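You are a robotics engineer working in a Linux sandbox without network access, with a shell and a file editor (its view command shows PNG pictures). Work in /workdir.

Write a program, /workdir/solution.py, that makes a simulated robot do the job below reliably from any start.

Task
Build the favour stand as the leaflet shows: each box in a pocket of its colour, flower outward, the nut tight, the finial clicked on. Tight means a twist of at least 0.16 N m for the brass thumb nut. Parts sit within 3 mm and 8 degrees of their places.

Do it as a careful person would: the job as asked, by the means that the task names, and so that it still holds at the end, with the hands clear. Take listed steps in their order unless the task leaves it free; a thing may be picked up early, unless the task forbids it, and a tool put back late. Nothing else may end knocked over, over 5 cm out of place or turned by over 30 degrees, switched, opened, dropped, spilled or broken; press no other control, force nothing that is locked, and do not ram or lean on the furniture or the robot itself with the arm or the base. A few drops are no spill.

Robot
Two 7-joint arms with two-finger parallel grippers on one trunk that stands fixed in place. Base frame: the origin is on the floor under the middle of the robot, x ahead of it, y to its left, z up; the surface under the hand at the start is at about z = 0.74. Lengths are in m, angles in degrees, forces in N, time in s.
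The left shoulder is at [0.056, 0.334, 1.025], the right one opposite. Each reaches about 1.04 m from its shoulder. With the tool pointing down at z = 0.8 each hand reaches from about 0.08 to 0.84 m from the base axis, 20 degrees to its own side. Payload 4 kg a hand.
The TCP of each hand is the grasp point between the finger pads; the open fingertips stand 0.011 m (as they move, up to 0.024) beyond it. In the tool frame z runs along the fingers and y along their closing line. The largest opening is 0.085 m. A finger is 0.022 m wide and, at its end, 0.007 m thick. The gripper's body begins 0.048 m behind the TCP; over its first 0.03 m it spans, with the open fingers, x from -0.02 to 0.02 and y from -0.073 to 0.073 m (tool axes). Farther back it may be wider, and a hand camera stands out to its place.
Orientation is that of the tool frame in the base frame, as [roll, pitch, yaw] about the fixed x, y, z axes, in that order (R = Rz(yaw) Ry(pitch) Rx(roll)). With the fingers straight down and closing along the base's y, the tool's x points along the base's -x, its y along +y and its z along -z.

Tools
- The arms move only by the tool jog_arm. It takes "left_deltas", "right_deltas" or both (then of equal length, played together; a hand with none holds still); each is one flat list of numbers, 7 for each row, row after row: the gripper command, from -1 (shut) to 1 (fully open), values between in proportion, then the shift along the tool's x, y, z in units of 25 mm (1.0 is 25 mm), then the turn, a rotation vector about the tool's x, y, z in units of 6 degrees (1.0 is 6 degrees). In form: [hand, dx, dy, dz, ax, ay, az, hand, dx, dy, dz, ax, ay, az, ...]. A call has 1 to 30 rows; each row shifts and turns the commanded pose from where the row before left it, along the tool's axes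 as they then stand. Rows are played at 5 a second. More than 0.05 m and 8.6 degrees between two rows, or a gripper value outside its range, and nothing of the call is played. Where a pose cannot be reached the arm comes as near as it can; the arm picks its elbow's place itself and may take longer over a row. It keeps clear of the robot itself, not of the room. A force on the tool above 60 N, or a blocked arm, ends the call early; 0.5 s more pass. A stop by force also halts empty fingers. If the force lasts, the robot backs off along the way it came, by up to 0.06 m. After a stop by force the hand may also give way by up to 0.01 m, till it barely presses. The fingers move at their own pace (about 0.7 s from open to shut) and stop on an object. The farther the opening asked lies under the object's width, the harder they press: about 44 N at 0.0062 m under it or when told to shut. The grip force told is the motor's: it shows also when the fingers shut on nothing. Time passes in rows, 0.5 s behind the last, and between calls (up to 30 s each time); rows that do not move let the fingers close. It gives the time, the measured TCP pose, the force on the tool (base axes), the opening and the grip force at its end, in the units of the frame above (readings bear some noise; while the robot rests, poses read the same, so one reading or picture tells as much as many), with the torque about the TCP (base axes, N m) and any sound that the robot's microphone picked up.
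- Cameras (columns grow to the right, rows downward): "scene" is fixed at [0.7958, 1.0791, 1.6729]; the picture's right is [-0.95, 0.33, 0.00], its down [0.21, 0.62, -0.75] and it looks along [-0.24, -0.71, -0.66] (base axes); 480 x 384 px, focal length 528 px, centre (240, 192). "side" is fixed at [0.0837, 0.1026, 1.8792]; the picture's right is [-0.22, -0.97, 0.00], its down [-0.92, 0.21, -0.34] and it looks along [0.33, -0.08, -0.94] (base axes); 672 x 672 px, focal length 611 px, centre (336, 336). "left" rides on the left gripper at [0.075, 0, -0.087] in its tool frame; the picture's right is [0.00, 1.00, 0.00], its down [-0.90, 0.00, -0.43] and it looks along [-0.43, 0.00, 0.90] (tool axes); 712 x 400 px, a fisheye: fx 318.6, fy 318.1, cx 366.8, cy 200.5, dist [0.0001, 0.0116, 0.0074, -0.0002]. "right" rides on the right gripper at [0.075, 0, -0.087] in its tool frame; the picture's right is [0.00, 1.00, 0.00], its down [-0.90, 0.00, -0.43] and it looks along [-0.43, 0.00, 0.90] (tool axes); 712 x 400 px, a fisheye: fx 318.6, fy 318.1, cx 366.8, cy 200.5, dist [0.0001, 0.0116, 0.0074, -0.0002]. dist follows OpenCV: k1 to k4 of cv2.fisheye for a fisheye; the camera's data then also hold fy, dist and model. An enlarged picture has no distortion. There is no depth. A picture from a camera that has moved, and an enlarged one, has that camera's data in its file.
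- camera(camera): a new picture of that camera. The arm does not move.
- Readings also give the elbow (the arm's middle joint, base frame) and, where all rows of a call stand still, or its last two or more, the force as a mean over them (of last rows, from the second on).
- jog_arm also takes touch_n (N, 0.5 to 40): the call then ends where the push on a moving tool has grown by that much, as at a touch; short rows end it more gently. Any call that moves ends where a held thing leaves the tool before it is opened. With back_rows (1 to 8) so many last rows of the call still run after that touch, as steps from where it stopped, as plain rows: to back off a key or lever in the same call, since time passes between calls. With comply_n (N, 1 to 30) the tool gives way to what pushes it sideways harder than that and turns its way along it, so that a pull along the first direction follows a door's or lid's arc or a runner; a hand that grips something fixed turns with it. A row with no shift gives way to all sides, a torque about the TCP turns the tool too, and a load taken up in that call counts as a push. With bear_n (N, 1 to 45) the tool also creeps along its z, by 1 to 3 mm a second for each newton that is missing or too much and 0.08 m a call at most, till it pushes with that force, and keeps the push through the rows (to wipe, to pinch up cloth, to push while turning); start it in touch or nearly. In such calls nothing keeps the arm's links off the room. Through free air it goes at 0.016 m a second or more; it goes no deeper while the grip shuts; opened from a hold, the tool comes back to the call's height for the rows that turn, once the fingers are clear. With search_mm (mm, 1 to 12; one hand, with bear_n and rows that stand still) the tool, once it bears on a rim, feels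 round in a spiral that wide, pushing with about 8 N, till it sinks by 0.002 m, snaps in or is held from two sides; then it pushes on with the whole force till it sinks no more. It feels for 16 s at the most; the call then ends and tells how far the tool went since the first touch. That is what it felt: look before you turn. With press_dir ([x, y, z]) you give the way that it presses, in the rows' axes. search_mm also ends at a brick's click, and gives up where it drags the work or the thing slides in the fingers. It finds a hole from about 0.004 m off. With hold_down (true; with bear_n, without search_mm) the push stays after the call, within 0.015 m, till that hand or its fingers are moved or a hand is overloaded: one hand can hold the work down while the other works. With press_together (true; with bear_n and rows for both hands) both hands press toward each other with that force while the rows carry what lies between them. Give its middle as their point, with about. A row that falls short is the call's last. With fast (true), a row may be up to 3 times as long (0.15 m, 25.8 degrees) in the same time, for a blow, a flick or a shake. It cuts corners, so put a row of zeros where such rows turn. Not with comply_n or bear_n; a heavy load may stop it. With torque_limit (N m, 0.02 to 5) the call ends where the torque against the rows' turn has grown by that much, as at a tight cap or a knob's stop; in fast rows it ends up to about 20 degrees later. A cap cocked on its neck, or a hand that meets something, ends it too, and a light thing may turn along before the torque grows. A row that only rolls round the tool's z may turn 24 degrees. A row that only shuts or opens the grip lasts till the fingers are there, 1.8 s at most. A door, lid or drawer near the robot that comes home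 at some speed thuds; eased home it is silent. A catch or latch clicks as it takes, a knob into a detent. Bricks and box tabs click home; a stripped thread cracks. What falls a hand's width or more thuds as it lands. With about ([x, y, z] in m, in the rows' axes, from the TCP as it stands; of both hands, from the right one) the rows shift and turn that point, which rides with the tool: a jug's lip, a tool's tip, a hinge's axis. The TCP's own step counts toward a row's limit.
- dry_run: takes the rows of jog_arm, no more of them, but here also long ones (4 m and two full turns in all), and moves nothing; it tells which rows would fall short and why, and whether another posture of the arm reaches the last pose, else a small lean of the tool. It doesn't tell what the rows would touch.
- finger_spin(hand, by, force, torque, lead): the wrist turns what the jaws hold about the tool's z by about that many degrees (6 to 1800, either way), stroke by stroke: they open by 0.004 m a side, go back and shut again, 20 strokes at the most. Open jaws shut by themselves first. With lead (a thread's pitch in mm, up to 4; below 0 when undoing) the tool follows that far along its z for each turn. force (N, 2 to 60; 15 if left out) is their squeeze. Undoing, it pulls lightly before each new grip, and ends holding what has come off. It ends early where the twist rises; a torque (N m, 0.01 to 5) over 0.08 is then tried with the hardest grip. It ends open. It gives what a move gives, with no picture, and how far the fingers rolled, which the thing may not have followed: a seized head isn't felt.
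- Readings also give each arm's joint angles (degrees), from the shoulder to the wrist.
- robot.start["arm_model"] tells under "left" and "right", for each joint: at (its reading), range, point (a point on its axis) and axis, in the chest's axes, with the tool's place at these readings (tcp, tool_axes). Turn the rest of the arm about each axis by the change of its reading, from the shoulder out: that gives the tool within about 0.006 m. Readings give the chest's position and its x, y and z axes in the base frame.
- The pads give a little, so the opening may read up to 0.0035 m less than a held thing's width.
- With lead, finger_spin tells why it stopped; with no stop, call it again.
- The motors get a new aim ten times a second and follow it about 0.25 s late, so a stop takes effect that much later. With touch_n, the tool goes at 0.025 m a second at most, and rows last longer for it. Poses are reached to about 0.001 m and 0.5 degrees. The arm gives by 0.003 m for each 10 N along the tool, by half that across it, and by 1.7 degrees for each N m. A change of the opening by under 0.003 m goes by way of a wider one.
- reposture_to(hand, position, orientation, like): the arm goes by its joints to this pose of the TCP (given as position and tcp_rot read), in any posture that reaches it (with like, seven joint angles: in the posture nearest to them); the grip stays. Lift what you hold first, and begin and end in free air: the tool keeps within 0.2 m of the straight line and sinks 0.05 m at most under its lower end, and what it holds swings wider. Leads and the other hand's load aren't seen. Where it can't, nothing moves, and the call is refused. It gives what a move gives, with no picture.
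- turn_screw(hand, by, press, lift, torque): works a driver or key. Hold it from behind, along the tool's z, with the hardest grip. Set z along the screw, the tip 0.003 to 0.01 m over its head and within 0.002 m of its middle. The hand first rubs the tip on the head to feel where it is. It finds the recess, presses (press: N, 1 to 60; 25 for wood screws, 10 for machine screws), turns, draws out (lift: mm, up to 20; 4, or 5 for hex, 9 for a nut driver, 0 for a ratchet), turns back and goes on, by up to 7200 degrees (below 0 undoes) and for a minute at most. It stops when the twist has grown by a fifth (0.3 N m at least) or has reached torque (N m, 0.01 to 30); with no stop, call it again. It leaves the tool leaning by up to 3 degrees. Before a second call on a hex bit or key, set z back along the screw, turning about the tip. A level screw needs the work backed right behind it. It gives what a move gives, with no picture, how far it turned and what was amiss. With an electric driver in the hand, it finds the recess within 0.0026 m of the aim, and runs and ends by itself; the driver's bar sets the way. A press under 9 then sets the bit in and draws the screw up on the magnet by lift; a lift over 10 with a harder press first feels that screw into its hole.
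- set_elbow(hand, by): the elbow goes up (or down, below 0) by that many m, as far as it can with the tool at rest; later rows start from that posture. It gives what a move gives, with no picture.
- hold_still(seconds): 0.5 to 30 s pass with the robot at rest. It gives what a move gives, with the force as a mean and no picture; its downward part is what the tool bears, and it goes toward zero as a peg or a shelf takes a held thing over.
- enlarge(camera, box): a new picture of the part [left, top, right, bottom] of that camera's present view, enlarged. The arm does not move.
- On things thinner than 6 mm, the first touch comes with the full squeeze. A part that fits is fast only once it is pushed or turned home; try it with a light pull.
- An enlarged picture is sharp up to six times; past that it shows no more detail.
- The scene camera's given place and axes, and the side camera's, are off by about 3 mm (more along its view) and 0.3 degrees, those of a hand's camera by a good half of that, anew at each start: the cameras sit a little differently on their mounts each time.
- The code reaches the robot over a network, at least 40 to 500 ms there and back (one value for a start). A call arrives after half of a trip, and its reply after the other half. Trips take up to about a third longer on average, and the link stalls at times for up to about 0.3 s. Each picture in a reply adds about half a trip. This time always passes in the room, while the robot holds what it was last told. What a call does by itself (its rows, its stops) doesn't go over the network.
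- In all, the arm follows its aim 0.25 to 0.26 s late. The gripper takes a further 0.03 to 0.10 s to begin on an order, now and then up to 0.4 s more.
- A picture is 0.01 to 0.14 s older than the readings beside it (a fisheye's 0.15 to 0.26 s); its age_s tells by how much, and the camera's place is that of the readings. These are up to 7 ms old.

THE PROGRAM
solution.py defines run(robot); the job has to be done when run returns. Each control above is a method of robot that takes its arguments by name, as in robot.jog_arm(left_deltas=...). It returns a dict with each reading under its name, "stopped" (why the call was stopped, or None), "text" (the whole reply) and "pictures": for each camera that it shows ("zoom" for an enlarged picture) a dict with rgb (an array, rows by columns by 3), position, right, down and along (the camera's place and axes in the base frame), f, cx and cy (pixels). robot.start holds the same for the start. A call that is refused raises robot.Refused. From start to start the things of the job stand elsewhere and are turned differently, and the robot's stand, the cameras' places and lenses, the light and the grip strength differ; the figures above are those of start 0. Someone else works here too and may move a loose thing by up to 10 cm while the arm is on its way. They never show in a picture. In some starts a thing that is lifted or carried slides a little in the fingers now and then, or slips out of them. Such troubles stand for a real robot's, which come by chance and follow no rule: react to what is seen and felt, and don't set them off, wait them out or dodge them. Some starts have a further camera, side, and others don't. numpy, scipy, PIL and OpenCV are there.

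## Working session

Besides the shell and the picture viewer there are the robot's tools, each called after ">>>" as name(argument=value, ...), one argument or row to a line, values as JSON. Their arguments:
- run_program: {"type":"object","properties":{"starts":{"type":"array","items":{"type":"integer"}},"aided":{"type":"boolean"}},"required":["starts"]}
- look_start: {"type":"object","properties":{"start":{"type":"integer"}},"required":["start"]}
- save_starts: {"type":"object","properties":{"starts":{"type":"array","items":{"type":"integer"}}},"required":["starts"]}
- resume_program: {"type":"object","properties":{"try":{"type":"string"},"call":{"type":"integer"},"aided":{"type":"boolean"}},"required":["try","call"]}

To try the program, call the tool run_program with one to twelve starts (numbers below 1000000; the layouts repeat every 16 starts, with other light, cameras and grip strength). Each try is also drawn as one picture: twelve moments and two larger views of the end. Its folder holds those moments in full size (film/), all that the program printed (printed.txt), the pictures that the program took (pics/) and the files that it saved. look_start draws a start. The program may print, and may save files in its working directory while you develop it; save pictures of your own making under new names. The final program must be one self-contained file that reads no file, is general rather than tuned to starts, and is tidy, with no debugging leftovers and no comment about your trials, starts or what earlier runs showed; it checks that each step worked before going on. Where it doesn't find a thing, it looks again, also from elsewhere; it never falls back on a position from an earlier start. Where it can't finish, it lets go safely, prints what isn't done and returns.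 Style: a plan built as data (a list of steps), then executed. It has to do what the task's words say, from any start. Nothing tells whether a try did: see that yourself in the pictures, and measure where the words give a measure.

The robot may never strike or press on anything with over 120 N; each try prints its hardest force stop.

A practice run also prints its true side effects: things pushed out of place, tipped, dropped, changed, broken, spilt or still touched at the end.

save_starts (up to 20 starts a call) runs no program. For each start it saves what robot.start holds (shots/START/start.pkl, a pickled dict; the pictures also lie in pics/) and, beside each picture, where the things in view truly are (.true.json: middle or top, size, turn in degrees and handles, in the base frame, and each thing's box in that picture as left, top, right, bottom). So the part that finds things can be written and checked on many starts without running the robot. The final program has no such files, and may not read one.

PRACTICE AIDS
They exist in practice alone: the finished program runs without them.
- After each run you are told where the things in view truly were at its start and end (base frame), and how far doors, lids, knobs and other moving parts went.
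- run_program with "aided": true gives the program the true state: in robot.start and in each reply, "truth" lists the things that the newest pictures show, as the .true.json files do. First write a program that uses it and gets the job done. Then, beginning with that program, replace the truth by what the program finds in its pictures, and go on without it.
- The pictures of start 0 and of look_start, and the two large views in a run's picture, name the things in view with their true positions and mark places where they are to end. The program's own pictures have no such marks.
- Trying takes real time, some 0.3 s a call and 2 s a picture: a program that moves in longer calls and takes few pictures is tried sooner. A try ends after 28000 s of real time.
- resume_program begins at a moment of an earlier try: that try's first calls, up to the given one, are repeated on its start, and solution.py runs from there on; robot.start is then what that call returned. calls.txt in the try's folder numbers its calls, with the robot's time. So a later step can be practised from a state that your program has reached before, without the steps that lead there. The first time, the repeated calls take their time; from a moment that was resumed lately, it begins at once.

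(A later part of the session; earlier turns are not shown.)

```bash
cd /workdir; sed -n 252,438p src/60_job.py
```

```text
        if parent is BASE:
            return self.move_stand(result.motion)
        for thing in parts:
            thing.pose = result.motion @ thing.pose
        self.move_stand(shift(*(parts[0].pose - self.built(BASE)[0].pose)[:2, 3]), but=parts)

    def doubt(self, thing, firmly=False):
        """Calls for a new survey; a mild doubt passes once that has found the thing in its place again."""
        if firmly or all(norm(thing.middle - place) > 0.006 for place in self.doubted):
            self.doubted.append(thing.middle)
            raise Surprise(f"a {thing.kind.name} is not where it was")

    def check_neighbours(self, thing, view):
        for other in self.loose():
            if other is not thing and norm(other.middle - thing.middle) < 0.2 and self.is_gone(other, [view]):
                self.doubt(other)

    def check_load(self, arm):
        """Measures how the part sits in the fingers; gives False if it is not made out."""
        thing = arm.load
        view = arm.look(thing.middle, thing.kind.radius + 0.012)
        seen, agreed = find_in_hand(thing, arm.pose, view, self.others(thing))
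        if agreed > 0.5:
            thing.pose, arm.hold = seen.pose, inv(arm.pose) @ seen.pose
        return agreed > 0.5

    def lookout(self, arm, way):
        """A stop next to the end of a way, at which the load is not seen against its own colour."""
        kind, eye, solids = arm.load.kind, arm.camera.mount[:3, 3], self.obstacles(arm)
        edges = np.vstack([group.points for group in kind.edges(apply(inv(arm.hold), eye))])
        beyond, alike = 4 * apply(arm.hold, edges) - 3 * eye, backdrops(kind, self.others(arm.load))

        def cost(offset):
            pose = frame(offset) @ way.pose
            blurred = sum(solid.hides(apply(pose, eye), apply(pose, beyond), 0.003) for solid in alike)
            return np.mean(blurred > 0) + 2.5 * norm(offset)

        offsets = np.vstack([np.zeros(3), circle(0.035, 0.01, 8), circle(0.07, 0.02, 8)])
        for offset in itertools.takewhile(np.any, sorted(offsets, key=cost)):
            poses = np.array([frame(share * offset) @ way.pose for share in (1, 0.5, 0)])
            stop = reach(arm, poses, arm.width, solids, way.joints)
            if (stop and abs(stop.joints - way.joints).max() < 25
                    and gaps(placed(poses[:2], arm.skin), solids).min() > 0.008):
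                return stop
        return way

    # -- choosing

    def picks(self, thing, grasps, *ignored):
        found = []
        for arm in self.arms:
            obstacles = self.obstacles(arm, thing, *ignored)
            for grasp in grasps:
                failures = max(self.attempts[arm, id(grasp)] - 1, 0)
                if failures < 2 and (pick := plan_pick(arm, thing, grasp, obstacles)):
                    found.append(pick._replace(cost=pick.cost + 5 * failures + 10 * arm.camera.dazzled))
        return found

    def endings(self, seating, seat, *ignored):
        """For each arm and grasp that can bring a part to the seat, what that costs."""
        kind, costs = seating.kind, {}
        for arm in self.arms:
            obstacles = self.obstacles(arm, *ignored)
            for grasp in kind.grasps:
                place = plan_place(arm, inv(grasp.pose), grasp.width,
                                   [seat @ yaw for yaw in kind.turns], seating.rise, obstacles)
                if place:
                    costs[arm, id(grasp)] = place.cost + 2 * arm.parked
        return costs

    def free_spots(self, thing):
        """Places on the board with room round them, the handiest first."""
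        half = BOARD_HALF - (0.086 if thing.kind is TIER else 0.045)
        spots = grid(np.linspace(-half[0], half[0], 7), np.linspace(-half[1], half[1], 21), BOARD_TOP)
        spots = spots.reshape(-1, 3) + self.board
        solids = [solid for other in self.others(thing) for solid in other.solids]
        room = gaps(spots[:, None] + [0, 0, 0.008], solids, 0.2).min(1) - thing.kind.radius
        cost = norm(spots[:, :2] - [0.42, 0], axis=1) + 4 * (0.06 - room).clip(min=0)
        return [spots[index] for index in np.argsort(cost) if room[index] > 0.02]

    def plan_relay(self, thing, picks, takers=()):
        """A pick, and a place on the board from which one of the takers (arm, grasp) can take over.

        Failing that, a place where the thing at least lies in a better way or has more room.
        """
        kind, fallback = thing.kind, None
        obstacles = {arm: self.obstacles(arm, thing) for arm in self.arms}
        picks, spots = sorted(picks, key=lambda pick: pick.cost)[:8], self.free_spots(thing)[:12]
        for rest in kind.rests + [None]:
            for spot in spots:
                options = []
                for pick, yaw in itertools.product(picks, yaws(30)):
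                    target = frame(spot) @ yaw @ laid(pick, rest)
                    place = plan_lay(pick.arm, inv(pick.grasp.pose), pick.grasp.width, target, obstacles[pick.arm])
                    if place:
                        options.append((pick.cost + place.cost, pick, target))
                for _, pick, target in sorted(options, key=itemgetter(0))[:24]:
                    fallback = fallback or (pick, target)
                    if not takers or any(plan_pick(arm, Thing(kind, target), grasp, obstacles[arm])
                                         for arm, grasp in takers):
                        return pick, target
            if fallback:
                break
        return fallback

    def rough_relay(self, thing):
        """A relay with a rough grasp, after which a better grasp gets at the thing."""
        picks = self.picks(thing, thing.kind.rough_grasps)
        better = [grasp for grasp in thing.kind.grasps + thing.kind.rough_grasps
                  if all(grasp.cost < pick.grasp.cost for pick in picks)]
        return self.plan_relay(thing, picks, list(itertools.product(self.arms, better)))

    def any_picks(self, thing, *ignored):
        return self.picks(thing, thing.kind.grasps, *ignored) or self.picks(thing, thing.kind.rough_grasps, *ignored)

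    def make_room(self, place, is_enough, but=None):
        """A relay for a loose thing that is in the way at a place.

        is_enough tells whether there would be room without the things that it is given.
        """
        def distance(thing):
            return min(solid.distance(place) for solid in thing.solids)

        near = sorted((thing for thing in self.loose() if thing is not but and distance(thing) < 0.15), key=distance)
        groups = itertools.chain(([thing] for thing in near), (near[:count] for count in range(2, len(near) + 1)))
        for thing in itertools.chain.from_iterable(group for group in groups if is_enough(*group)):
            if relay := self.plan_relay(thing, self.any_picks(thing)):
                return relay
        return None

    def choose(self, seating):
        """The next pick for a seating, with either its seat or a place on the board."""
        kind, things, seats = seating.kind, self.loose(seating.kind), self.free_seats(seating)
        if not things:
            raise Surprise(f"no {kind.name} was found")
        picks = {thing: self.picks(thing, kind.grasps) for thing in things}
        astray = [thing for thing in things if is_astray(thing, self.built(BASE)[0])]
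        direct, wanted = [], {}
        for seat in seats:
            endings = self.endings(seating, seat, *astray)
            wanted.update(endings)
            options = [(pick.cost + endings[pick.arm, id(pick.grasp)], pick, seat)
                       for thing in astray or things for pick in picks[thing]
                       if (pick.arm, id(pick.grasp)) in endings]
            if options:
                direct.append(min(options, key=itemgetter(0)))
        if direct:  # the hardest seat first, while there is still a choice of parts
            _, pick, seat = max(direct, key=itemgetter(0))
            return pick, seat, True
        things.sort(key=lambda thing: min([pick.cost for pick in picks[thing]] + [np.inf]))
        if wanted:
            takers = [(arm, grasp) for arm in self.arms for grasp in kind.grasps if (arm, id(grasp)) in wanted]
            takers.sort(key=lambda taker: taker[1].cost + wanted[taker[0], id(taker[1])])
            relays = itertools.chain(
                (self.plan_relay(thing, picks[thing], takers[:4]) for thing in things),
                map(self.rough_relay, things),
                (self.make_room(thing.middle, partial(self.any_picks, thing), but=thing) for thing in things))
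        else:
            relays = (self.make_room(seat[:3, 3], partial(self.endings, seating, seat, *astray)) for seat in seats)
        for relay in filter(None, relays):
            return (*relay, False)
        raise Surprise(f"no way was found to bring the {kind.name} to its place")

    # -- handling

    def examine(self, pick):
        """Looks at a part from close by; gives False if that calls for another plan."""
        arm, thing, kind = pick.arm, pick.thing, pick.thing.kind
        self.travel(arm, pick.reach)
        arm.grip(pick.opening)
        view, others = arm.look(), self.others(thing)
        self.check_neighbours(thing, view)
        if not isinstance(kind, (Box, Plate)):
            view = arm.look(thing.middle, kind.radius + 0.015)
        views = [view if is_astray(thing, self.built(BASE)[0]) else veiled(view, backdrops(kind, others))]
        believed = Thing(kind, thing.pose @ pick.symmetry)
        seen, agreed = refit(believed, views, others, (0.004, 0.004, 0.001), (3, 3, 8))
        if agreed < 0.6:  # the wide search may have caught on what lies behind it
            seen, agreed = max((seen, agreed), refit(believed, views, others, [0.0015] * 3, (1.5, 1.5, 8), FINE),
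                               key=itemgetter(1))
        if agreed < 0.6:
            self.doubt(thing, firmly=agreed < 0.4)
        seen = settle(seen, agreed, views, others, self.board)[0]
        same = not isinstance(kind, Box) or face_flower(seen, [view], others)
        thing.pose, tool = seen.pose, seen.pose @ pick.grasp.pose
        return same and reach(arm, [tool @ BACK_OFF, tool], pick.opening, self.obstacles(arm, thing))
```

```bash
cd /workdir; cat src/35_finding.py src/50_planning.py
```

```text
# ---------------------------------------------------------------------------- finding things

CELL = 0.004
XS, YS = np.arange(0.12, 1.0, CELL), np.arange(-0.9, 0.8, CELL)
LEAFLET_LEAN = 0.555  # how far the leaflet leans back for its height


def patches_of(things, colour):
    return [solid.at(thing.pose) for thing in things for own, solid in thing.kind.patches if own == colour]


def evidence(view, colour, known):
    """For each pixel: how much it has the colour (-1 to 1), and whether it counts at all.

    Pixels that known things explain, or may hide, do not count.
    """
    alike = patches_of(known, colour)
    tall = [solid for thing in known if not isinstance(thing.kind, Plate) for solid in thing.solids]
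    mask = view.mask(colour)
    counts = view.clear * (1 - view.paint(alike, 2)) * (1 - view.paint(tall, 1) * (mask < 0.5))
    counts *= 1 - 0.7 * view.camera.dazzled * view.clipped
    return np.dstack([(2 * mask - 1) * counts, counts]).astype(np.float32)


def plan_view(views, images, z):
    """The evidence of all views together, on a level plane."""
    points = grid(XS, YS, z)
    total = sum(sample(image, view.project(points)) for view, image in zip(views, images))
    return total[..., 0] / (total[..., 1] + 0.5)


def stencil(polygons, radius):
    """Polygons drawn around the middle of a square of cells."""
    middle = int(radius / CELL) + 1
    image = np.zeros((2 * middle + 1,) * 2, np.float32)
    for corners in polygons:
        cells = np.round((corners[:, 1::-1] / CELL + middle) * 16).astype(np.int32)
        cv2.fillConvexPoly(image, cv2.convexHull(cells), 1.0, shift=4)
    return image


def best_place(responses):
    """The position and yaw at which a dict of plan views, one for each yaw, is highest."""
    yaw = max(responses, key=lambda key: responses[key].max())
    row, column = np.unravel_index(responses[yaw].argmax(), responses[yaw].shape)
    return shift(XS[row], YS[column]) @ turn("z", yaw)


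def correlate(image, kernel):
    return cv2.filter2D(image, -1, kernel, borderType=cv2.BORDER_CONSTANT)


def find_board(views):
    """The middle of the board: a pale wooden rectangle with white all round it."""
    seen = plan_view(views, [evidence(view, "board", []) for view in views], BOARD_TOP)
    inner, edge, outer = (stencil([block(*np.outer(BOARD_HALF + grow, (-1, 1)), (0, 1)).corners], 0.48)
                          for grow in (-0.025, 0, 0.025))
    return best_place({0: correlate(seen, 2 * edge - inner - outer)})[:3, 3]


def find_leaflet(views, board):
    """The pose of the leaflet's lower edge: the leaning plane on which the views' print agrees."""
    prints = []
    for view in views:
        light = view.tone[..., 1]
        detail = cv2.GaussianBlur(light, (0, 0), 1.5) - cv2.GaussianBlur(light, (0, 0), 5)
        prints.append(np.tanh(12 * detail) * cv2.erode(view.clear, np.ones((15, 15))))
    agreement = 0
    for height in np.arange(0.03, 0.2, 0.008):
        points = grid(XS + LEAFLET_LEAN * height, YS, TABLE_TOP + height)
        seen = np.array([sample(image, view.project(points)) for view, image in zip(views, prints)])
        agreement += seen.sum(0) ** 2 - (seen ** 2).sum(0)
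    agreement *= (XS > board[0] + BOARD_HALF[0])[:, None] & (abs(YS - board[1]) < 0.66)
    edge = block((-0.002, 0.002), (-0.21, 0.21), (0, 1))
    return best_place({yaw: correlate(agreement, stencil([edge.at(turn("z", yaw)).corners], 0.22))
                       for yaw in range(-40, 41, 2)})


def refit(thing, views, others, shifts, turns, reaches=COARSE):
    """A copy of the thing, fitted to the views, and how well they support it."""
    result = fit([thing], views, others, frame(thing.middle), shifts, turns, reaches)
    return Thing(thing.kind, result.motion @ thing.pose, thing.built), result.support * (result.count >= 10)


def find_plate(kind, views, known, heights):
    images = {colour: [evidence(view, colour, known) for view in views] for colour, _ in kind.patches}
    found = []
    for z in heights:
        seen = {colour: plan_view(views, images[colour], z + kind.floor) + 1 for colour in images}
        responses = dict.fromkeys(range(0, 90, 5), 0)
        for yaw, colour in itertools.product(responses, seen):
            pockets = stencil([solid.at(turn("z", yaw)).corners
                               for own, solid in kind.patches if own == colour], 0.13)
            responses[yaw] += correlate(seen[colour], pockets - cv2.blur(pockets, (9, 9)))
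        guess = Thing(kind, shift(z=z) @ best_place(responses))
        tilt = 0.05 if kind is BASE else 6
        found.append(refit(guess, views, known, (0.006, 0.006, tilt / 1000 + 0.0005), (tilt, tilt, 5)))
    plate, agreed = max(found, key=lambda pair: pair[1])
    return plate if agreed > (0.3 if kind is BASE else 0.65) else None


def leans(kind, tumbled):
    """The ways a kind may lean: as it rests, or any way at all."""
    sides = yaws(360 if kind.is_round else 45)
    anyhow = [turn("y", lean) @ side for lean in (30, 60, 90, 120, 150) for side in sides]
    return anyhow if tumbled else kind.rests


def guesses(kinds, centre, views, images, tumbled):
    """For each kind and lean, the pose near a point whose silhouettes cover the most of the colour."""
    span = np.arange(-0.016, 0.017, 0.002)
    places = centre + np.array(list(itertools.product(span, span, 1.5 * span)))
    windows = []
    for view, image in zip(views, images):
        middle, pixel = view.project(centre), view.pixel_size(centre)
        half = int(0.08 / pixel)
        window = sample(image, middle + np.indices((2 * half + 1,) * 2).T - half)
        if window[half - 10:half + 11, half - 10:half + 11, 1].mean() > 0.4:
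            windows.append((pixel, view, window[..., 0].copy(), view.project(places) - middle + half))
    windows = sorted(windows, key=lambda entry: entry[0])[:6]

    def best_cover(kind, attitude):
        cover, attitude = np.zeros(len(places), np.float32), attitude @ frame(-kind.middle)
        for pixel, view, window, spots in windows:
            reach = int(1.3 * kind.radius / pixel) + 1
            shape = np.zeros((2 * reach + 1,) * 2, np.float32)
            for solid in kind.solids:
                corners = view.project(np.vstack([centre, centre + apply(attitude, solid.corners)]))
                corners = np.round((corners[1:] - corners[0] + reach) * 16).astype(np.int32)
                cv2.fillConvexPoly(shape, cv2.convexHull(corners), 1.0, shift=4)
            response = cv2.matchTemplate(window, shape, cv2.TM_CCORR)
            cover += sample(response, spots[None] - reach)[0] * pixel
        return cover.max(), Thing(kind, frame(places[cover.argmax()]) @ attitude)

    scored = [max((best_cover(kind, yaw @ lean)
                   for yaw in yaws(360 if kind.is_round and lean[2, 2] > 0.99 else 15)), key=itemgetter(0))
              for kind in kinds for lean in leans(kind, tumbled)]
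    return [thing for cover, thing in sorted(scored, key=itemgetter(0), reverse=True) if cover > 0]


def colour_share(thing, views, others):
    """How much of what is seen of a thing has its colour; None if too little is seen."""
    solids = [solid for other in others for solid in other.solids]
    shares = []
    for view in views:
        solid = thing.kind.solids[-1].at(thing.pose)
        points = solid.centre + 0.7 * outline("", solid, view.eye).outward
        points = points[view.sees(points, solids) & view.is_legible(points)]
        if len(points):
            shares += list(sample(view.mask(thing.kind.colour), view.project(points)[None])[0])
    return np.mean(shares) if len(shares) >= 10 else None


def face_flower(box, views, others):
    """Turns a box's pose about if the views show its flower on the other slope."""
    solids = [solid for other in others for solid in other.solids]
    score = 0
    for sign, face in ((1, box.pose @ Box.flower), (-1, box.pose @ turn("z", 180) @ Box.flower)):
        points = apply(face, np.vstack([circle(0.004, 0.002, 8), circle(0.014, 0, 8)]))
        for view in views:
            facing = unit(view.eye - face[:3, 3]) @ face[:3, 2]
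            if facing > 0.15 and view.sees(points[:8], solids).all():
                colours = norm(sample(view.tint, view.project(points)[None])[0] - view.camera.white, axis=1)
                paleness = 1 - colours[:8].mean() / np.median(colours[8:])
                score += sign * np.clip(paleness - 0.3, -0.3, 0.3) * (facing / view.pixel_size(face[:3, 3])) ** 2
    if score < 0:
        box.pose = box.pose @ turn("z", 180)
    return score >= 0


def may_be_propped(thing, others, board):
    """Whether the board's rim or another thing is near enough to hold a thing at a slant."""
    skin = apply(thing.pose, thing.kind.skin)
    beyond_rim = (abs(skin[:, :2] - board[:2]) - BOARD_HALF).max(1)
    return beyond_rim.min() < 0.011 and beyond_rim.max() > -0.005 or any(
        solid.distance(skin).min() < 0.005 for other in others for solid in other.solids)


def settle(thing, agreed, views, others, board):
    """The thing laid flat on the table or the board, if it has to be or the views agree as well with that."""
    kind, up = thing.kind, thing.pose[2, :3]
    ups = [(flip @ yaw)[:3, :3] @ rest[2, :3]
           for rest, flip, yaw in itertools.product(kind.rests[:2], kind.flips, kind.turns)]
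    resting = min(ups, key=lambda other: angle(up, other))
    level = Rotation.align_vectors([0, 0, 1], thing.pose[:3, :3] @ resting)[0].as_matrix()
    pose = frame(thing.middle, level @ thing.pose[:3, :3]) @ frame(-kind.middle)
    lowest = apply(pose, kind.skin)[:, 2].min() - kind.standoff * abs(resting[2])
    top = min((TABLE_TOP, BOARD_TOP), key=lambda z: abs(z - lowest))
    must = abs(resting[2]) > 0.99 and not may_be_propped(thing, others, board)
    if angle(up, resting) < (35 if must else 20) and abs(top - lowest) < 0.005:
        flat = refit(Thing(kind, shift(z=top - lowest) @ pose), views, others,
                     (0.004, 0.004, 0.0002), (0.05, 0.05, 8), FINE)
        if flat[1] > agreed - (0.25 if must else 0.04):
            return flat[0], max(flat[1], agreed)
    return thing, agreed


def backdrops(kind, others):
    """The boxes and pockets in front of which a part's edges cannot be made out."""
    return patches_of([other for other in others if not other.kind.is_round], kind.colour)


def veiled(view, solids):
    """A view of which the places that show the solids are not used."""
    view = copy(view)
    view.screen = view.screen + [Solid(view.eye + 0.05 * (solid.corners - view.eye) / norm(solid.centre - view.eye))
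                                 for solid in solids]
    return view


def find_in_hand(thing, tool, view, others):
    """A copy of a held thing, and how well the view supports it.

    It may have slid between the pads: mostly downward, and round their normal.
    """
    kind, normal = thing.kind, tool[:3, 1]
    level = unit(np.cross(normal, [0, 0, 1]))
    pads = frame(apply(tool, (0, 0, 0.012)), np.column_stack([level, normal, np.cross(level, normal)]))
    views = [veiled(view, backdrops(kind, others) + view.screen)]  # the pads mirror its colour
    leaning = 0.1 if kind in (NUT, FINIAL) else 1  # their outlines hide how they lean

    def fitted(pose, play, reaches):
        result = fit([Thing(kind, pose)], views, [], pads, (0.0007 * play, 0.001, 0.0025 * play),
                     (1, 3 * play * leaning, 2), reaches)
        return Thing(kind, result.motion @ pose), result.support

    seen, agreed = fitted(thing.pose, 1, COARSE[1:])
    if agreed < 0.88:
        pitches = leaning * np.array([0, -6, 6, -13, 13, -24, 24])
        slid = max((fitted(pads @ shift(x, 0, z) @ turn("y", pitch) @ inv(pads) @ thing.pose, 1.5, COARSE[1:])
                    for x, z, pitch in itertools.product((0, -0.006, 0.006), (0, -0.007, -0.014), pitches)),
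                   key=itemgetter(1))
        if slid[1] > agreed + 0.08:
            seen, agreed = slid
    if isinstance(kind, Box):
        face_flower(seen, [view], [])
    return fitted(seen.pose, 1 + leaning, (0.002, 0.001, 0.0005, 0.0003))


def is_borne(thing, others):
    """Whether a thing rests on the table, on the board or on another thing."""
    skin = apply(thing.pose, thing.kind.skin)
    lowest = skin[:, 2].min()
    return lowest > TABLE_TOP - 0.007 and (lowest < BOARD_TOP + 0.006 or any(
        solid.distance(skin).min() < 0.004 for other in others for solid in other.solids))


def identify(kinds, centre, views, images, known):
    """The loose thing of one of the kinds that lies at a point, and how sure that is."""
    best, agreed, merit = None, 0, 0
    for tumbled in (False, True):
        for guess in guesses(kinds, centre, views, images, tumbled)[:4]:
            thing, score = refit(guess, views, known, [0.006] * 3, [15] * 3)
            score -= 0.15 * (not is_borne(thing, known))
            upright = abs(thing.pose[2, 2]) > 0.94
            if score + 0.04 * upright > merit:
                best, agreed, merit = thing, score, score + 0.04 * upright
        if best is None or agreed > 0.85:
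            break
    if best is None or (colour_share(best, views, known) or 0) < 0.45:
        return None, 0
    return best, agreed


def find_loose(wanted, views, known, board):
    """Looks for parts of one colour; wanted tells how many of each kind are to be found."""
    colour, found = next(iter(wanted)).colour, []
    area = [block((-0.21, 0.5), (-0.69, 0.69), (0, 0.87)).at(frame(board))]
    area += [lathe((0.1, 0), (0.1, 0.2)).at(thing.pose) for thing in known if thing.kind is BASE]
    heights = np.array([0.748, 0.76, 0.775, 0.79, 0.81, 0.835, 0.86, 0.885, 0.91, 0.935])
    images = [evidence(view, colour, known) for view in views]
    votes = np.dstack([cv2.GaussianBlur(plan_view(views, images, z), (0, 0), 1.8) for z in heights])
    peaks = np.argwhere((votes == maximum_filter(votes, (9, 9, 5))) & (votes > 0))
    rows, columns, levels = peaks[np.argsort(-votes[tuple(peaks.T)])].T
    centres = np.column_stack([XS[rows], YS[columns], heights[levels].clip(min=0.76)])
    for centre in centres[np.min([part.distance(centres) for part in area], axis=0) <= 0][:14]:
        if any(norm(centre - thing.middle) < 0.025 for thing, _ in found):
            continue
        others = known + [thing for thing, _ in found]
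        thing, agreed = identify(list(wanted), centre, views, images, others)
        if agreed > 0.6 and all(norm(thing.middle - other.middle) > 0.018 for other in others):
            found.append(settle(thing, agreed, views, others, board))
            images = [evidence(view, colour, others + [thing]) for view in views]
    found.sort(key=lambda pair: -pair[1])
    return [thing for kind, count in wanted.items()
            for thing in [thing for thing, _ in found if thing.kind is kind][:count]]


def find_parts(views, known, board):
    """All loose parts of the kit that are not among the known things."""
    things = list(known)
    if not any(thing.kind is TIER for thing in things):
        things += filter(None, [find_plate(TIER, views, things, (0.745, 0.77, 0.8, 0.835, 0.87, 0.9))])
    for colour in ("brass", "blue", "mint", "pink", "wood"):
        wanted = {kind: count - sum(thing.kind is kind for thing in things)
                  for kind, count in KIT.items() if kind.colour == colour}
        wanted = {kind: count for kind, count in wanted.items() if count}
        if wanted:
            things += find_loose(wanted, views, things, board)
    for thing in things[len(known):]:
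        if isinstance(thing.kind, Box):
            face_flower(thing, views, [other for other in things if other is not thing])
    return things[len(known):]


# ---------------------------------------------------------------------------- planning

BACK_OFF = shift(z=-0.06)  # along the tool, before a grasp and after letting go
Reach = namedtuple("Reach", "cost pose joints")


def gaps(points, solids, within=0.04):
    """For sets of points (sets, points, 3): how far each set keeps from each solid, up to a limit."""
    middles = (points.min(1) + points.max(1)) / 2
    radii = norm(points - middles[:, None], axis=2).max(1)
    found = np.full((len(points), len(solids)), within)
    for index, solid in enumerate(solids):
        near = solid.distance(middles) < radii + within
        if near.any():
            found[near, index] = solid.distance(points[near]).min(1).clip(max=within)
    return found


def placed(poses, points):
    return points @ poses[:, :3, :3].transpose(0, 2, 1) + poses[:, None, :3, 3]


def crowding(room, least, ample):
    """The cost of having only so much room to each solid."""
    return np.where(room.min(1) < least, np.inf, 10 * (ramp(-room, -ample, -least) ** 2).sum(1))


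def reach(arm, poses, opening, solids, near=None):
    """The best posture in which to arrive at the first pose and glide through the others."""
    options = [arm.postures(pose) for pose in poses]
    if not all(options):
        return None
    joints, elbows, costs = map(np.array, zip(*options))
    cost = np.where(abs(joints - joints[0]).max(axis=(0, 2)) < 50, costs.max(0), np.inf)
    for shunned in arm.shunned if len(poses) > 1 else ():
        cost[abs(joints[0] - shunned).max(1) < 40] = np.inf
    if cost.min() == np.inf:
        return None
    cost += crowding(gaps(placed(np.array(poses), hand_skin(opening)), solids), 0.0015, 0.012).max()
    if cost.min() == np.inf:
        return None
    limbs = np.hstack([arm.limbs(pose, own[:len(SWIVELS)]) for pose, own in zip(poses, elbows)])
    cost += np.tile(crowding(gaps(limbs, solids, 0.12) - LIMB_RADIUS, 0.012, 0.06), 4)
    cost += abs(joints[0] - (arm.joints if near is None else near)).max(1) / 60
    best = cost.argmin()
    return Reach(cost[best], poses[0], joints[0, best]) if cost[best] < np.inf else None


def cheapest(options):
    return min(filter(None, options), key=lambda option: option.cost, default=None)


def detours(arm, goal):
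    """Postures above the way from the present one to the goal."""
    anchors = np.linspace(arm.joints, goal, 3)
    yield from arm.home
    for anchor, pose in zip(anchors, arm.forward(anchors)[0]):
        homeward = unit((arm.shoulder - pose[:3, 3]) * [1, 1, 0])
        for rise, pull in itertools.product((0.05, 0.12, 0.2), (0, 0.07, 0.18)):
            above = frame(homeward * pull + [0, 0, rise]) @ pose
            options = arm.postures(above)
            if options and options[2].min() < np.inf:
                joints, _, cost = options
                yield joints[np.argmin(cost + abs(joints - anchor).max(1) / 10)]


def route(arm, goal, solids):
    """Postures through which the arm gets to the goal with room to spare; the goal comes last."""
    skin, stops = arm.skin, [arm.joints, goal, *detours(arm, goal)]

    def room_along(path):
        poses, elbows = arm.forward(path)
        hand = gaps(placed(poses, skin), solids).min(1)
        limbs = gaps(arm.limbs(poses, elbows), solids, 0.1).min(1) - LIMB_RADIUS
        return poses[:, :3, 3], np.minimum(hand, limbs)

    ends, room_at_ends = room_along(stops[:2])

    @lru_cache(maxsize=None)
    def is_free(a, b, margin):
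        sweep = abs(stops[a] - stops[b]) @ [1, 1, 0.7, 0.7, 0.4, 0.4, 0.15]
        places, room = room_along(np.linspace(stops[a], stops[b], int(sweep / 2) + 3))
        eased = room_at_ends - 0.4 * abs(room_at_ends) + 0.15 * norm(places[:, None] - ends, axis=2)
        return np.all(room >= np.minimum(margin, eased.min(1)))

    def seconds(way):
        return sum(1 + abs(stops[a] - stops[b]).max() / 20 for a, b in zip(way, way[1:]))

    ways = sorted(((0, *between, 1) for count in range(3)
                   for between in itertools.permutations(range(2, len(stops)), count)), key=seconds)
    for margin, way in itertools.product((0.025, 0.01, 0.003), ways):
        legs = list(zip(way, way[1:]))
        if all(is_free(a, b, margin) for a, b in [legs[0], legs[-1], *legs[1:-1]]):
            return [stops[index] for index in way[1:]]
    arm.shunned.append(goal)
    raise Surprise(f"the {arm.name} arm has no free way")


# A pick turns the thing's frame by a symmetry, then grasps it with the fingers opened so far.
Pick = namedtuple("Pick", "cost arm thing symmetry grasp opening reach")
Place = namedtuple("Place", "cost target reach")


def plan_pick(arm, thing, grasp, solids):
    kind, options = thing.kind, []
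    for flip, yaw in itertools.product(kind.flips, kind.turns):
        tool = thing.pose @ flip @ yaw @ grasp.pose
        if tool[2, 2] > -0.3:
            continue
        for spare, cost in ((0.016, 0), (0.008, 5)):
            opening = round(grasp.width + spare, 3)
            way = reach(arm, [tool @ BACK_OFF, tool, shift(z=0.06) @ tool], opening, solids)
            if way:
                options.append(Pick(way.cost + cost + grasp.cost, arm, thing, flip @ yaw, grasp, opening, way))
                if way.cost < 5:
                    break
    return cheapest(options)


def plan_lay(arm, hold, width, target, solids):
    """A way to lay a held part on the board; the last bit of it is left to touch."""
    return plan_place(arm, hold, width, [shift(z=0.004) @ target], 0.055, solids)


def plan_place(arm, hold, width, targets, rise, solids):
    """The best of the targets on which to set down, from rise above it, a part held like this."""
    options = []
    for target in targets:
        tool = target @ inv(hold)
        if tool[2, 2] < -0.3:
            poses = [shift(z=rise) @ tool, tool, shift(z=rise / 2) @ tool, tool @ BACK_OFF]
            way = reach(arm, poses, round(width + 0.01, 3), solids)
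            options.append(way and Place(way.cost, target, way))
    return cheapest(options)
```

```bash
cd /workdir; cat src/20_parts.py; cat runs/044_start4007/printed.txt; cat runs/044_start4005/printed.txt; cat runs/044_start4002/printed.txt
```

```text
# ---------------------------------------------------------------------------- the gripper

DOWN = np.diag([-1.0, 1, -1, 1])
OPEN = 0.085
IN_HAND = 0.155  # what is nearer to the hand's camera lies between the fingers


def fingertip(opening):
    """How far the fingertips stand beyond the TCP."""
    return np.sqrt(0.057 ** 2 - (opening / 2 - 0.0055) ** 2) - 0.033


@lru_cache(maxsize=None)
def fingers(opening):
    half, tip = opening / 2, fingertip(opening)
    knuckle = block((-0.014, 0.014), (half, half + 0.033), (tip - 0.055, tip - 0.041))
    links = block((-0.02, 0.02), (0.01, half + 0.031), (-0.09, -0.07))
    finger = [block((-0.011, 0.011), (half, half + 0.007), (tip - 0.041, tip)),
              block((-0.0075, 0.0075), (half, half + 0.014), (tip - 0.041, tip - 0.007)),
              Solid(np.vstack([knuckle.corners, links.corners]))]
    palm = block((-0.02, 0.02), (-0.042, 0.042), (-0.095, -0.048))
    return finger + [solid.at(turn("z", 180)) for solid in finger] + [palm]


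@lru_cache(maxsize=None)
def hand_skin(opening):
    housings = [lathe((0.04, -0.16), (0.04, -0.095), count=12),
                block((-0.056, -0.03), (-0.016, 0.016), (-0.123, -0.08)),
                block((0.03, 0.098), (-0.014, 0.014), (-0.125, -0.082)),
                block((0.03, 0.08), (-0.046, 0.046), (-0.175, -0.138))]
    return np.vstack([solid.skin() for solid in fingers(opening) + housings])


# The tool's pose in the part's frame, the part's width there, and how little the grasp is liked.
Grasp = namedtuple("Grasp", "pose width cost")


def grasp(point, beyond, width, pitch, side=np.eye(4), cost=0.0):
    """A grasp from above whose fingertips end that far beyond a point of the part.

    A positive pitch brings the camera over the part; side turns the whole grasp.
    """
    approach = shift(*point) @ side @ DOWN @ turn("y", pitch)
    return Grasp(approach @ shift(z=beyond - fingertip(width)), width, cost)


# ---------------------------------------------------------------------------- the parts

# Points on edges that a camera can see, with each edge's direction and its outer side.
# On the inner side the picture shows the given colour.
Edges = namedtuple("Edges", "colour points tangents outward")


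def only(edges, chosen):
    return Edges(edges.colour, *(array[chosen] for array in edges[1:]))


def outline(colour, solid, eye):
    rays, count = solid.corners - eye, 56 if norm(solid.centre - eye) < IN_HAND else 28
    axis = unit(solid.centre - eye)
    across = np.linalg.svd(axis[None])[2][1:]
    flat = (rays @ across.T) / (rays @ axis)[:, None]
    hull = cv2.convexHull(flat.astype(np.float32) * 1000, returnPoints=False).ravel()
    hull = np.append(hull, hull[0])
    run = np.append(0, np.cumsum(norm(np.diff(flat[hull], axis=0), axis=1)))
    place = np.interp((np.arange(count) + 0.5) / count * run[-1], run, np.arange(len(run)))
    side, part = place.astype(int), place[:, None] % 1
    first, last = solid.corners[hull[side]], solid.corners[hull[side + 1]]
    points = first + part * (last - first)
    return Edges(colour, points, unit(last - first), points - solid.centre)


def rim(colour, radius, z, count=20):
    """The edge of a hole, with the colour round it."""
    inward = -circle(1, 0, count)
    return Edges(colour, circle(radius, z, count), np.cross([0, 0, 1], inward), inward)


def rectangle(colour, pose, half, eye, lip=(0, 0)):
    """The edges of a flat rectangle, or of a lip (out, up) round it where that hides them."""
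    eye, sides = apply(inv(pose), eye), []
    for index, outward in enumerate(circle(1, 0, 4)):
        tangent, reach = np.cross([0, 0, 1], outward), half[index % 2]
        middle = outward * reach
        if (eye @ outward - reach) * lip[1] > eye[2] * lip[0]:
            middle = outward * (reach + lip[0]) + [0, 0, lip[1]]
        sides += [(middle + tangent * half[1 - index % 2] * along, tangent, outward)
                  for along in (-0.6, -0.2, 0.2, 0.6)]
    points, tangents, outward = np.array(sides).transpose(1, 0, 2) @ pose[:3, :3].T
    return Edges(colour, points + pose[:3, 3], tangents, outward)


def yaws(step):
    return [turn("z", degrees) for degrees in range(0, 360, step)]


class Kind:
    """A kind of part. Its frame has the origin under its middle and z up, as it is built in."""

    turns = [np.eye(4)]  # turns about its z that leave it the same
    flips = [np.eye(4)]  # other turns that leave it the same
    rests = [np.eye(4)]  # the ways in which it can lie, the best first
    rough_grasps = []    # good enough to move it about, but not to seat it
    squeeze = 0.01       # how far under its width the fingers are sent
    bevel = 0.0002       # how vague its edges are
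    standoff = 0.0       # how far its origin is above what it stands on
    is_round = False

    def __init__(self, name, colour, solids):
        self.name, self.colour, self.solids = name, colour, solids
        self.patches = [(colour, solid) for solid in solids]
        self.skin = np.vstack([solid.skin() for solid in solids])
        self.height = self.skin[:, 2].max()
        self.middle = np.array([0, 0, self.height / 2])
        self.radius = norm(self.skin - self.middle, axis=1).max()

    def edges(self, eye):
        found = []
        for solid in self.solids:
            edges = outline(self.colour, solid, eye)
            free = np.ones(len(edges.points), bool)
            for other in self.solids:
                if other is not solid:
                    free &= ~other.hides(eye, 2 * edges.points - eye, 0.0005)
            found.append(only(edges, free))
        return found


class Box(Kind):
    """A prism whose ridge runs along y; its flower is on the slope that faces x."""

    squeeze = 0.0033
    rests = [np.eye(4), turn("y", 110), turn("x", 90)]
    flower = shift(0.0085, 0, 0.023) @ turn("y", 70)
    lip = block((-0.0195, 0.0195), (-0.0255, 0.0255), (0, 0.0035))

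    def __init__(self, colour):
        corners = [(x * sign, y, z) for x, z in ((0.0168, 0), (0.0003, 0.0457))
                   for sign in (-1, 1) for y in (-0.0226, 0.0226)]
        super().__init__(f"{colour} box", colour, [Solid(corners)])
        self.grasps = [grasp((0, 0, 0.023), 0.009, 0.046, pitch, side, abs(pitch) / 10)
                       for side in yaws(180)
                       for pitch in (0, 7, -7, 11, -11, 15, -15, 23, -23, 33, -33, 45)]
        self.grasps += [grasp((0, 0, 0.0135), 0, 0.046, pitch, side, 8)
                        for side in yaws(180) for pitch in (55, 63)]
        # Across the slopes, where the fingertips' lowest corners touch.
        self.rough_grasps = [grasp((0, 0, 0.008 + 0.008 * abs(np.sin(np.radians(pitch)))), 0,
                                   0.0282 + 0.002 * abs(np.sin(np.radians(pitch))), pitch, side, 12)
                             for side in yaws(90)[1::2] for pitch in (0, 20, -20, 35, -35, 50, -50)]
        # For a box that has fallen on a slope, and for one that stands on an end.
        self.rough_grasps += [grasp((0, 0, 0.0135), 0.004, 0.046, pitch, side, 20)
                              for side in yaws(180) for pitch in (-130, -110, -90, 90, 110, 130)]
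        self.rough_grasps += [grasp((0, 0, 0.006), 0, 0.0336, pitch, side, 20)
                              for side in yaws(90)[1::2] for pitch in (-115, -90, -70, 70, 90, 115)]


class Tube(Kind):
    turns, is_round, squeeze = yaws(20), True, 0.0045
    rests = [np.eye(4), turn("y", 90)]
    bore, chamfer = 0.00925, 0.001

    def __init__(self, name, length):
        super().__init__(name, "wood", [lathe((0.016, 0), (0.016, length), count=32)])
        self.flips = [np.eye(4), shift(z=length) @ turn("y", 180)]
        # With the first grasp the camera looks down the bore.
        self.grasps = [grasp((0, 0, length - 0.012), beyond, 0.032, pitch, cost=cost)
                       for pitch, beyond, cost in ((41, 0.011, 0), (62, 0.006, 4), (0, 0.011, 6))]
        self.rough_grasps = [grasp((0, 0, z), 0.007, 0.032, pitch, cost=10)
                             for z in (length - 0.008, length / 2) for pitch in (-115, -90, -62, 90, 115)]
        self.rough_grasps += [grasp(self.middle, 0.007, length, 0, turn("x", 90), 14)]

    def edges(self, eye):
        found = [edges._replace(colour="sheen") for edges in super().edges(eye)]
        near, far = sorted((self.chamfer, self.height - self.chamfer), key=lambda z: abs(z - eye[2]))
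        if unit(eye - [0, 0, near])[2] * np.sign(near - far) > 0.25:
            mouth, way_out = rim("wood", self.bore, near), rim("dark", self.bore, far, 32)
            rays = way_out.points - eye
            at_mouth = eye + rays * (near - eye[2]) / rays[:, 2:]
            found += [mouth, only(way_out, norm(at_mouth[:, :2], axis=1) < self.bore - 0.001)]
        return found


class Nut(Kind):
    """A twelve-sided knob; the low boss on which it stands is left out."""

    turns, is_round, bevel, standoff = yaws(30), True, 0.0008, 0.002
    flips = [np.eye(4), shift(z=0.01) @ turn("y", 180)]
    rests = [np.eye(4), turn("y", 90) @ turn("z", 15)]

    def __init__(self):
        super().__init__("nut", "brass", [lathe((0.0148, 0), (0.0153, 0.0006), (0.0153, 0.0094),
                                                (0.0148, 0.01), count=12)])
        # The first grasp is for turning it; with the last one the camera looks down the bore.
        self.grasps = [grasp((0, 0, tip), 0, 0.0296, pitch, turn("z", 15), cost)
                       for tip, pitch, cost in ((0.001, 0, 8), (0.004, 18, 4), (0.006, 30, 0))]
        self.rough_grasps = [grasp((0, 0, 0.0125), 0.0055, 0.0296, pitch, turn("z", 15), 10)
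                             for pitch in (-45, 45)]
        self.rough_grasps += [grasp((0, 0, 0.005), 0.005, 0.0296, pitch, turn("z", 15), 20)
                              for pitch in (-90, 90)]

    def edges(self, eye):
        """Seen steeply or in the hand its sides mirror the room, and only the end face stands out."""
        end, edge = (self.height, self.height - 0.0005) if eye[2] > self.middle[2] else (0, 0.0005)
        if norm(eye[:2]) - 0.015 > 0.445 * abs(eye[2] - self.middle[2]) and norm(eye) > IN_HAND:
            return super().edges(eye) + [rim("brass", 0.0039, end, 12)]
        outward = apply(turn("z", 15), circle(1, 0, 12)).repeat(3, axis=0)
        along = np.cross([0, 0, 1], outward)
        points = 0.0146 * outward + along * np.tile([[-0.0025], [0], [0.0025]], (12, 1)) + [0, 0, edge]
        return [Edges("brass", points, along, outward)]


class Finial(Kind):
    turns, is_round, bevel = yaws(20), True, 0.0005
    rests = [np.eye(4), turn("y", 80), turn("y", 110), turn("y", 150)]

    def __init__(self):
        neck = lathe((0.009, 0), (0.009, 0.012))
        head = lathe((0.0095, 0.011), (0.0127, 0.0155), (0.0128, 0.023), (0.008, 0.0275),
                     (0.002, 0.0305))
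        super().__init__("finial", "pink", [neck, head])
        self.grasps = [grasp((0, 0, 0.019), beyond, 0.025, pitch, cost=pitch / 8)
                       for pitch, beyond in ((0, 0.009), (22, 0.007), (45, 0.004), (62, 0.003))]
        self.rough_grasps = [grasp((0, 0, 0.019), 0.003, 0.025, sign * pitch, cost=10 + pitch / 20)
                             for pitch in (55, 80, 110, 140) for sign in (-1, 1)]


class Plate(Kind):
    """A white disc with a ring of coloured pockets."""

    turns = yaws(90)

    def __init__(self, name, colours, ring, floor, solids):
        super().__init__(name, "white", solids)
        self.floor = floor
        self.pockets = [(colour, yaw @ shift(ring, 0, floor))
                        for colour, yaw in zip(colours, yaws(360 // len(colours)))]
        patch = block((-0.017, 0.017), (-0.023, 0.023), (-0.0005, 0))
        self.patches = [(colour, patch.at(pose)) for colour, pose in self.pockets]

    def edges(self, eye):
        return [rectangle(colour, pose, (0.017, 0.023), eye, lip=(0.0015, 0.0035))
                for colour, pose in self.pockets]


class Tier(Plate):
    def __init__(self):
        hub = lathe((0.015, 0), (0.015, 0.026))
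        super().__init__("upper tier", ["pink"] * 4, 0.056, 0.006,
                         [lathe((0.084, 0), (0.084, 0.006)), hub])
        self.grasps = [grasp((0, 0, 0.019), 0.003, 0.03, pitch, side, abs(pitch - 38) / 5)
                       for pitch in (38, 0) for side in yaws(15)[:6]]


BLUE, MINT, PINK = Box("blue"), Box("mint"), Box("pink")
PILLAR, COLLAR = Tube("long pillar", 0.075), Tube("short collar", 0.04)
TIER, NUT, FINIAL = Tier(), Nut(), Finial()
SHOULDER, NUT_HOME, STUD_TOP = 0.152, 0.1575, 0.1805  # heights on the base's rod
TIGHT, FIRM = 0.21, 0.26  # the nut's twist in N m: what will do, with a margin, and what is aimed at
BASE = Plate("base", ["blue", "mint"] * 4, 0.103, 0.014,
             [lathe((0.131, 0), (0.131, 0.014)), block((-0.006, 0.006), (-0.006, 0.006), (0, STUD_TOP))])
KIT = {BASE: 1, TIER: 1, BLUE: 4, MINT: 4, PINK: 4, FINIAL: 1, NUT: 1, PILLAR: 1, COLLAR: 1}


@dataclass(eq=False)
class Thing:
    """A part as it is believed to lie."""

    kind: Kind
    pose: np.ndarray
    built: bool = False

    @property
    def middle(self):
        return apply(self.pose, self.kind.middle)

    @property
    def solids(self):
        return [solid.at(self.pose) for solid in self.kind.solids]

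    @property
    def screen(self):
        """What hides some of its own edges: a plate's rod or hub, or the lip of a box's pocket."""
        if isinstance(self.kind, Plate):
            return self.solids[1:]
        return [Box.lip.at(self.pose)] if self.built and isinstance(self.kind, Box) else []


Looking again: the upper tier does not sit in its place.
Looking again: no long pillar was found.
Looking again: no long pillar was found.
Looking again: no long pillar was found.
Looking again: no long pillar was found.
Looking again: no long pillar was found.
Not done: the long pillar on the rod; the upper tier on the rod; the short collar on the rod; the nut on the stud; the nut tight; four pink boxes in the pink pockets; the finial clicked on; a last look, and the hands clear.
Looking again: the long pillar has left the fingers.
Looking again: no way was found to bring the long pillar to its place.
Looking again: no way was found to bring the long pillar to its place.
Looking again: no way was found to bring the long pillar to its place.
Looking again: no way was found to bring the long pillar to its place.
Looking again: no way was found to bring the long pillar to its place.
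Not done: the long pillar on the rod; the upper tier on the rod; the short collar on the rod; the nut on the stud; the nut tight; four pink boxes in the pink pockets; the finial clicked on; a last look, and the hands clear.
Looking again: the nut has left the fingers.
Looking again: no nut was found.
Looking again: no nut was found.
Looking again: no nut was found.
Looking again: no nut was found.
Looking again: no nut was found.
Not done: the nut on the stud; the nut tight; four pink boxes in the pink pockets; the finial clicked on; a last look, and the hands clear.
```

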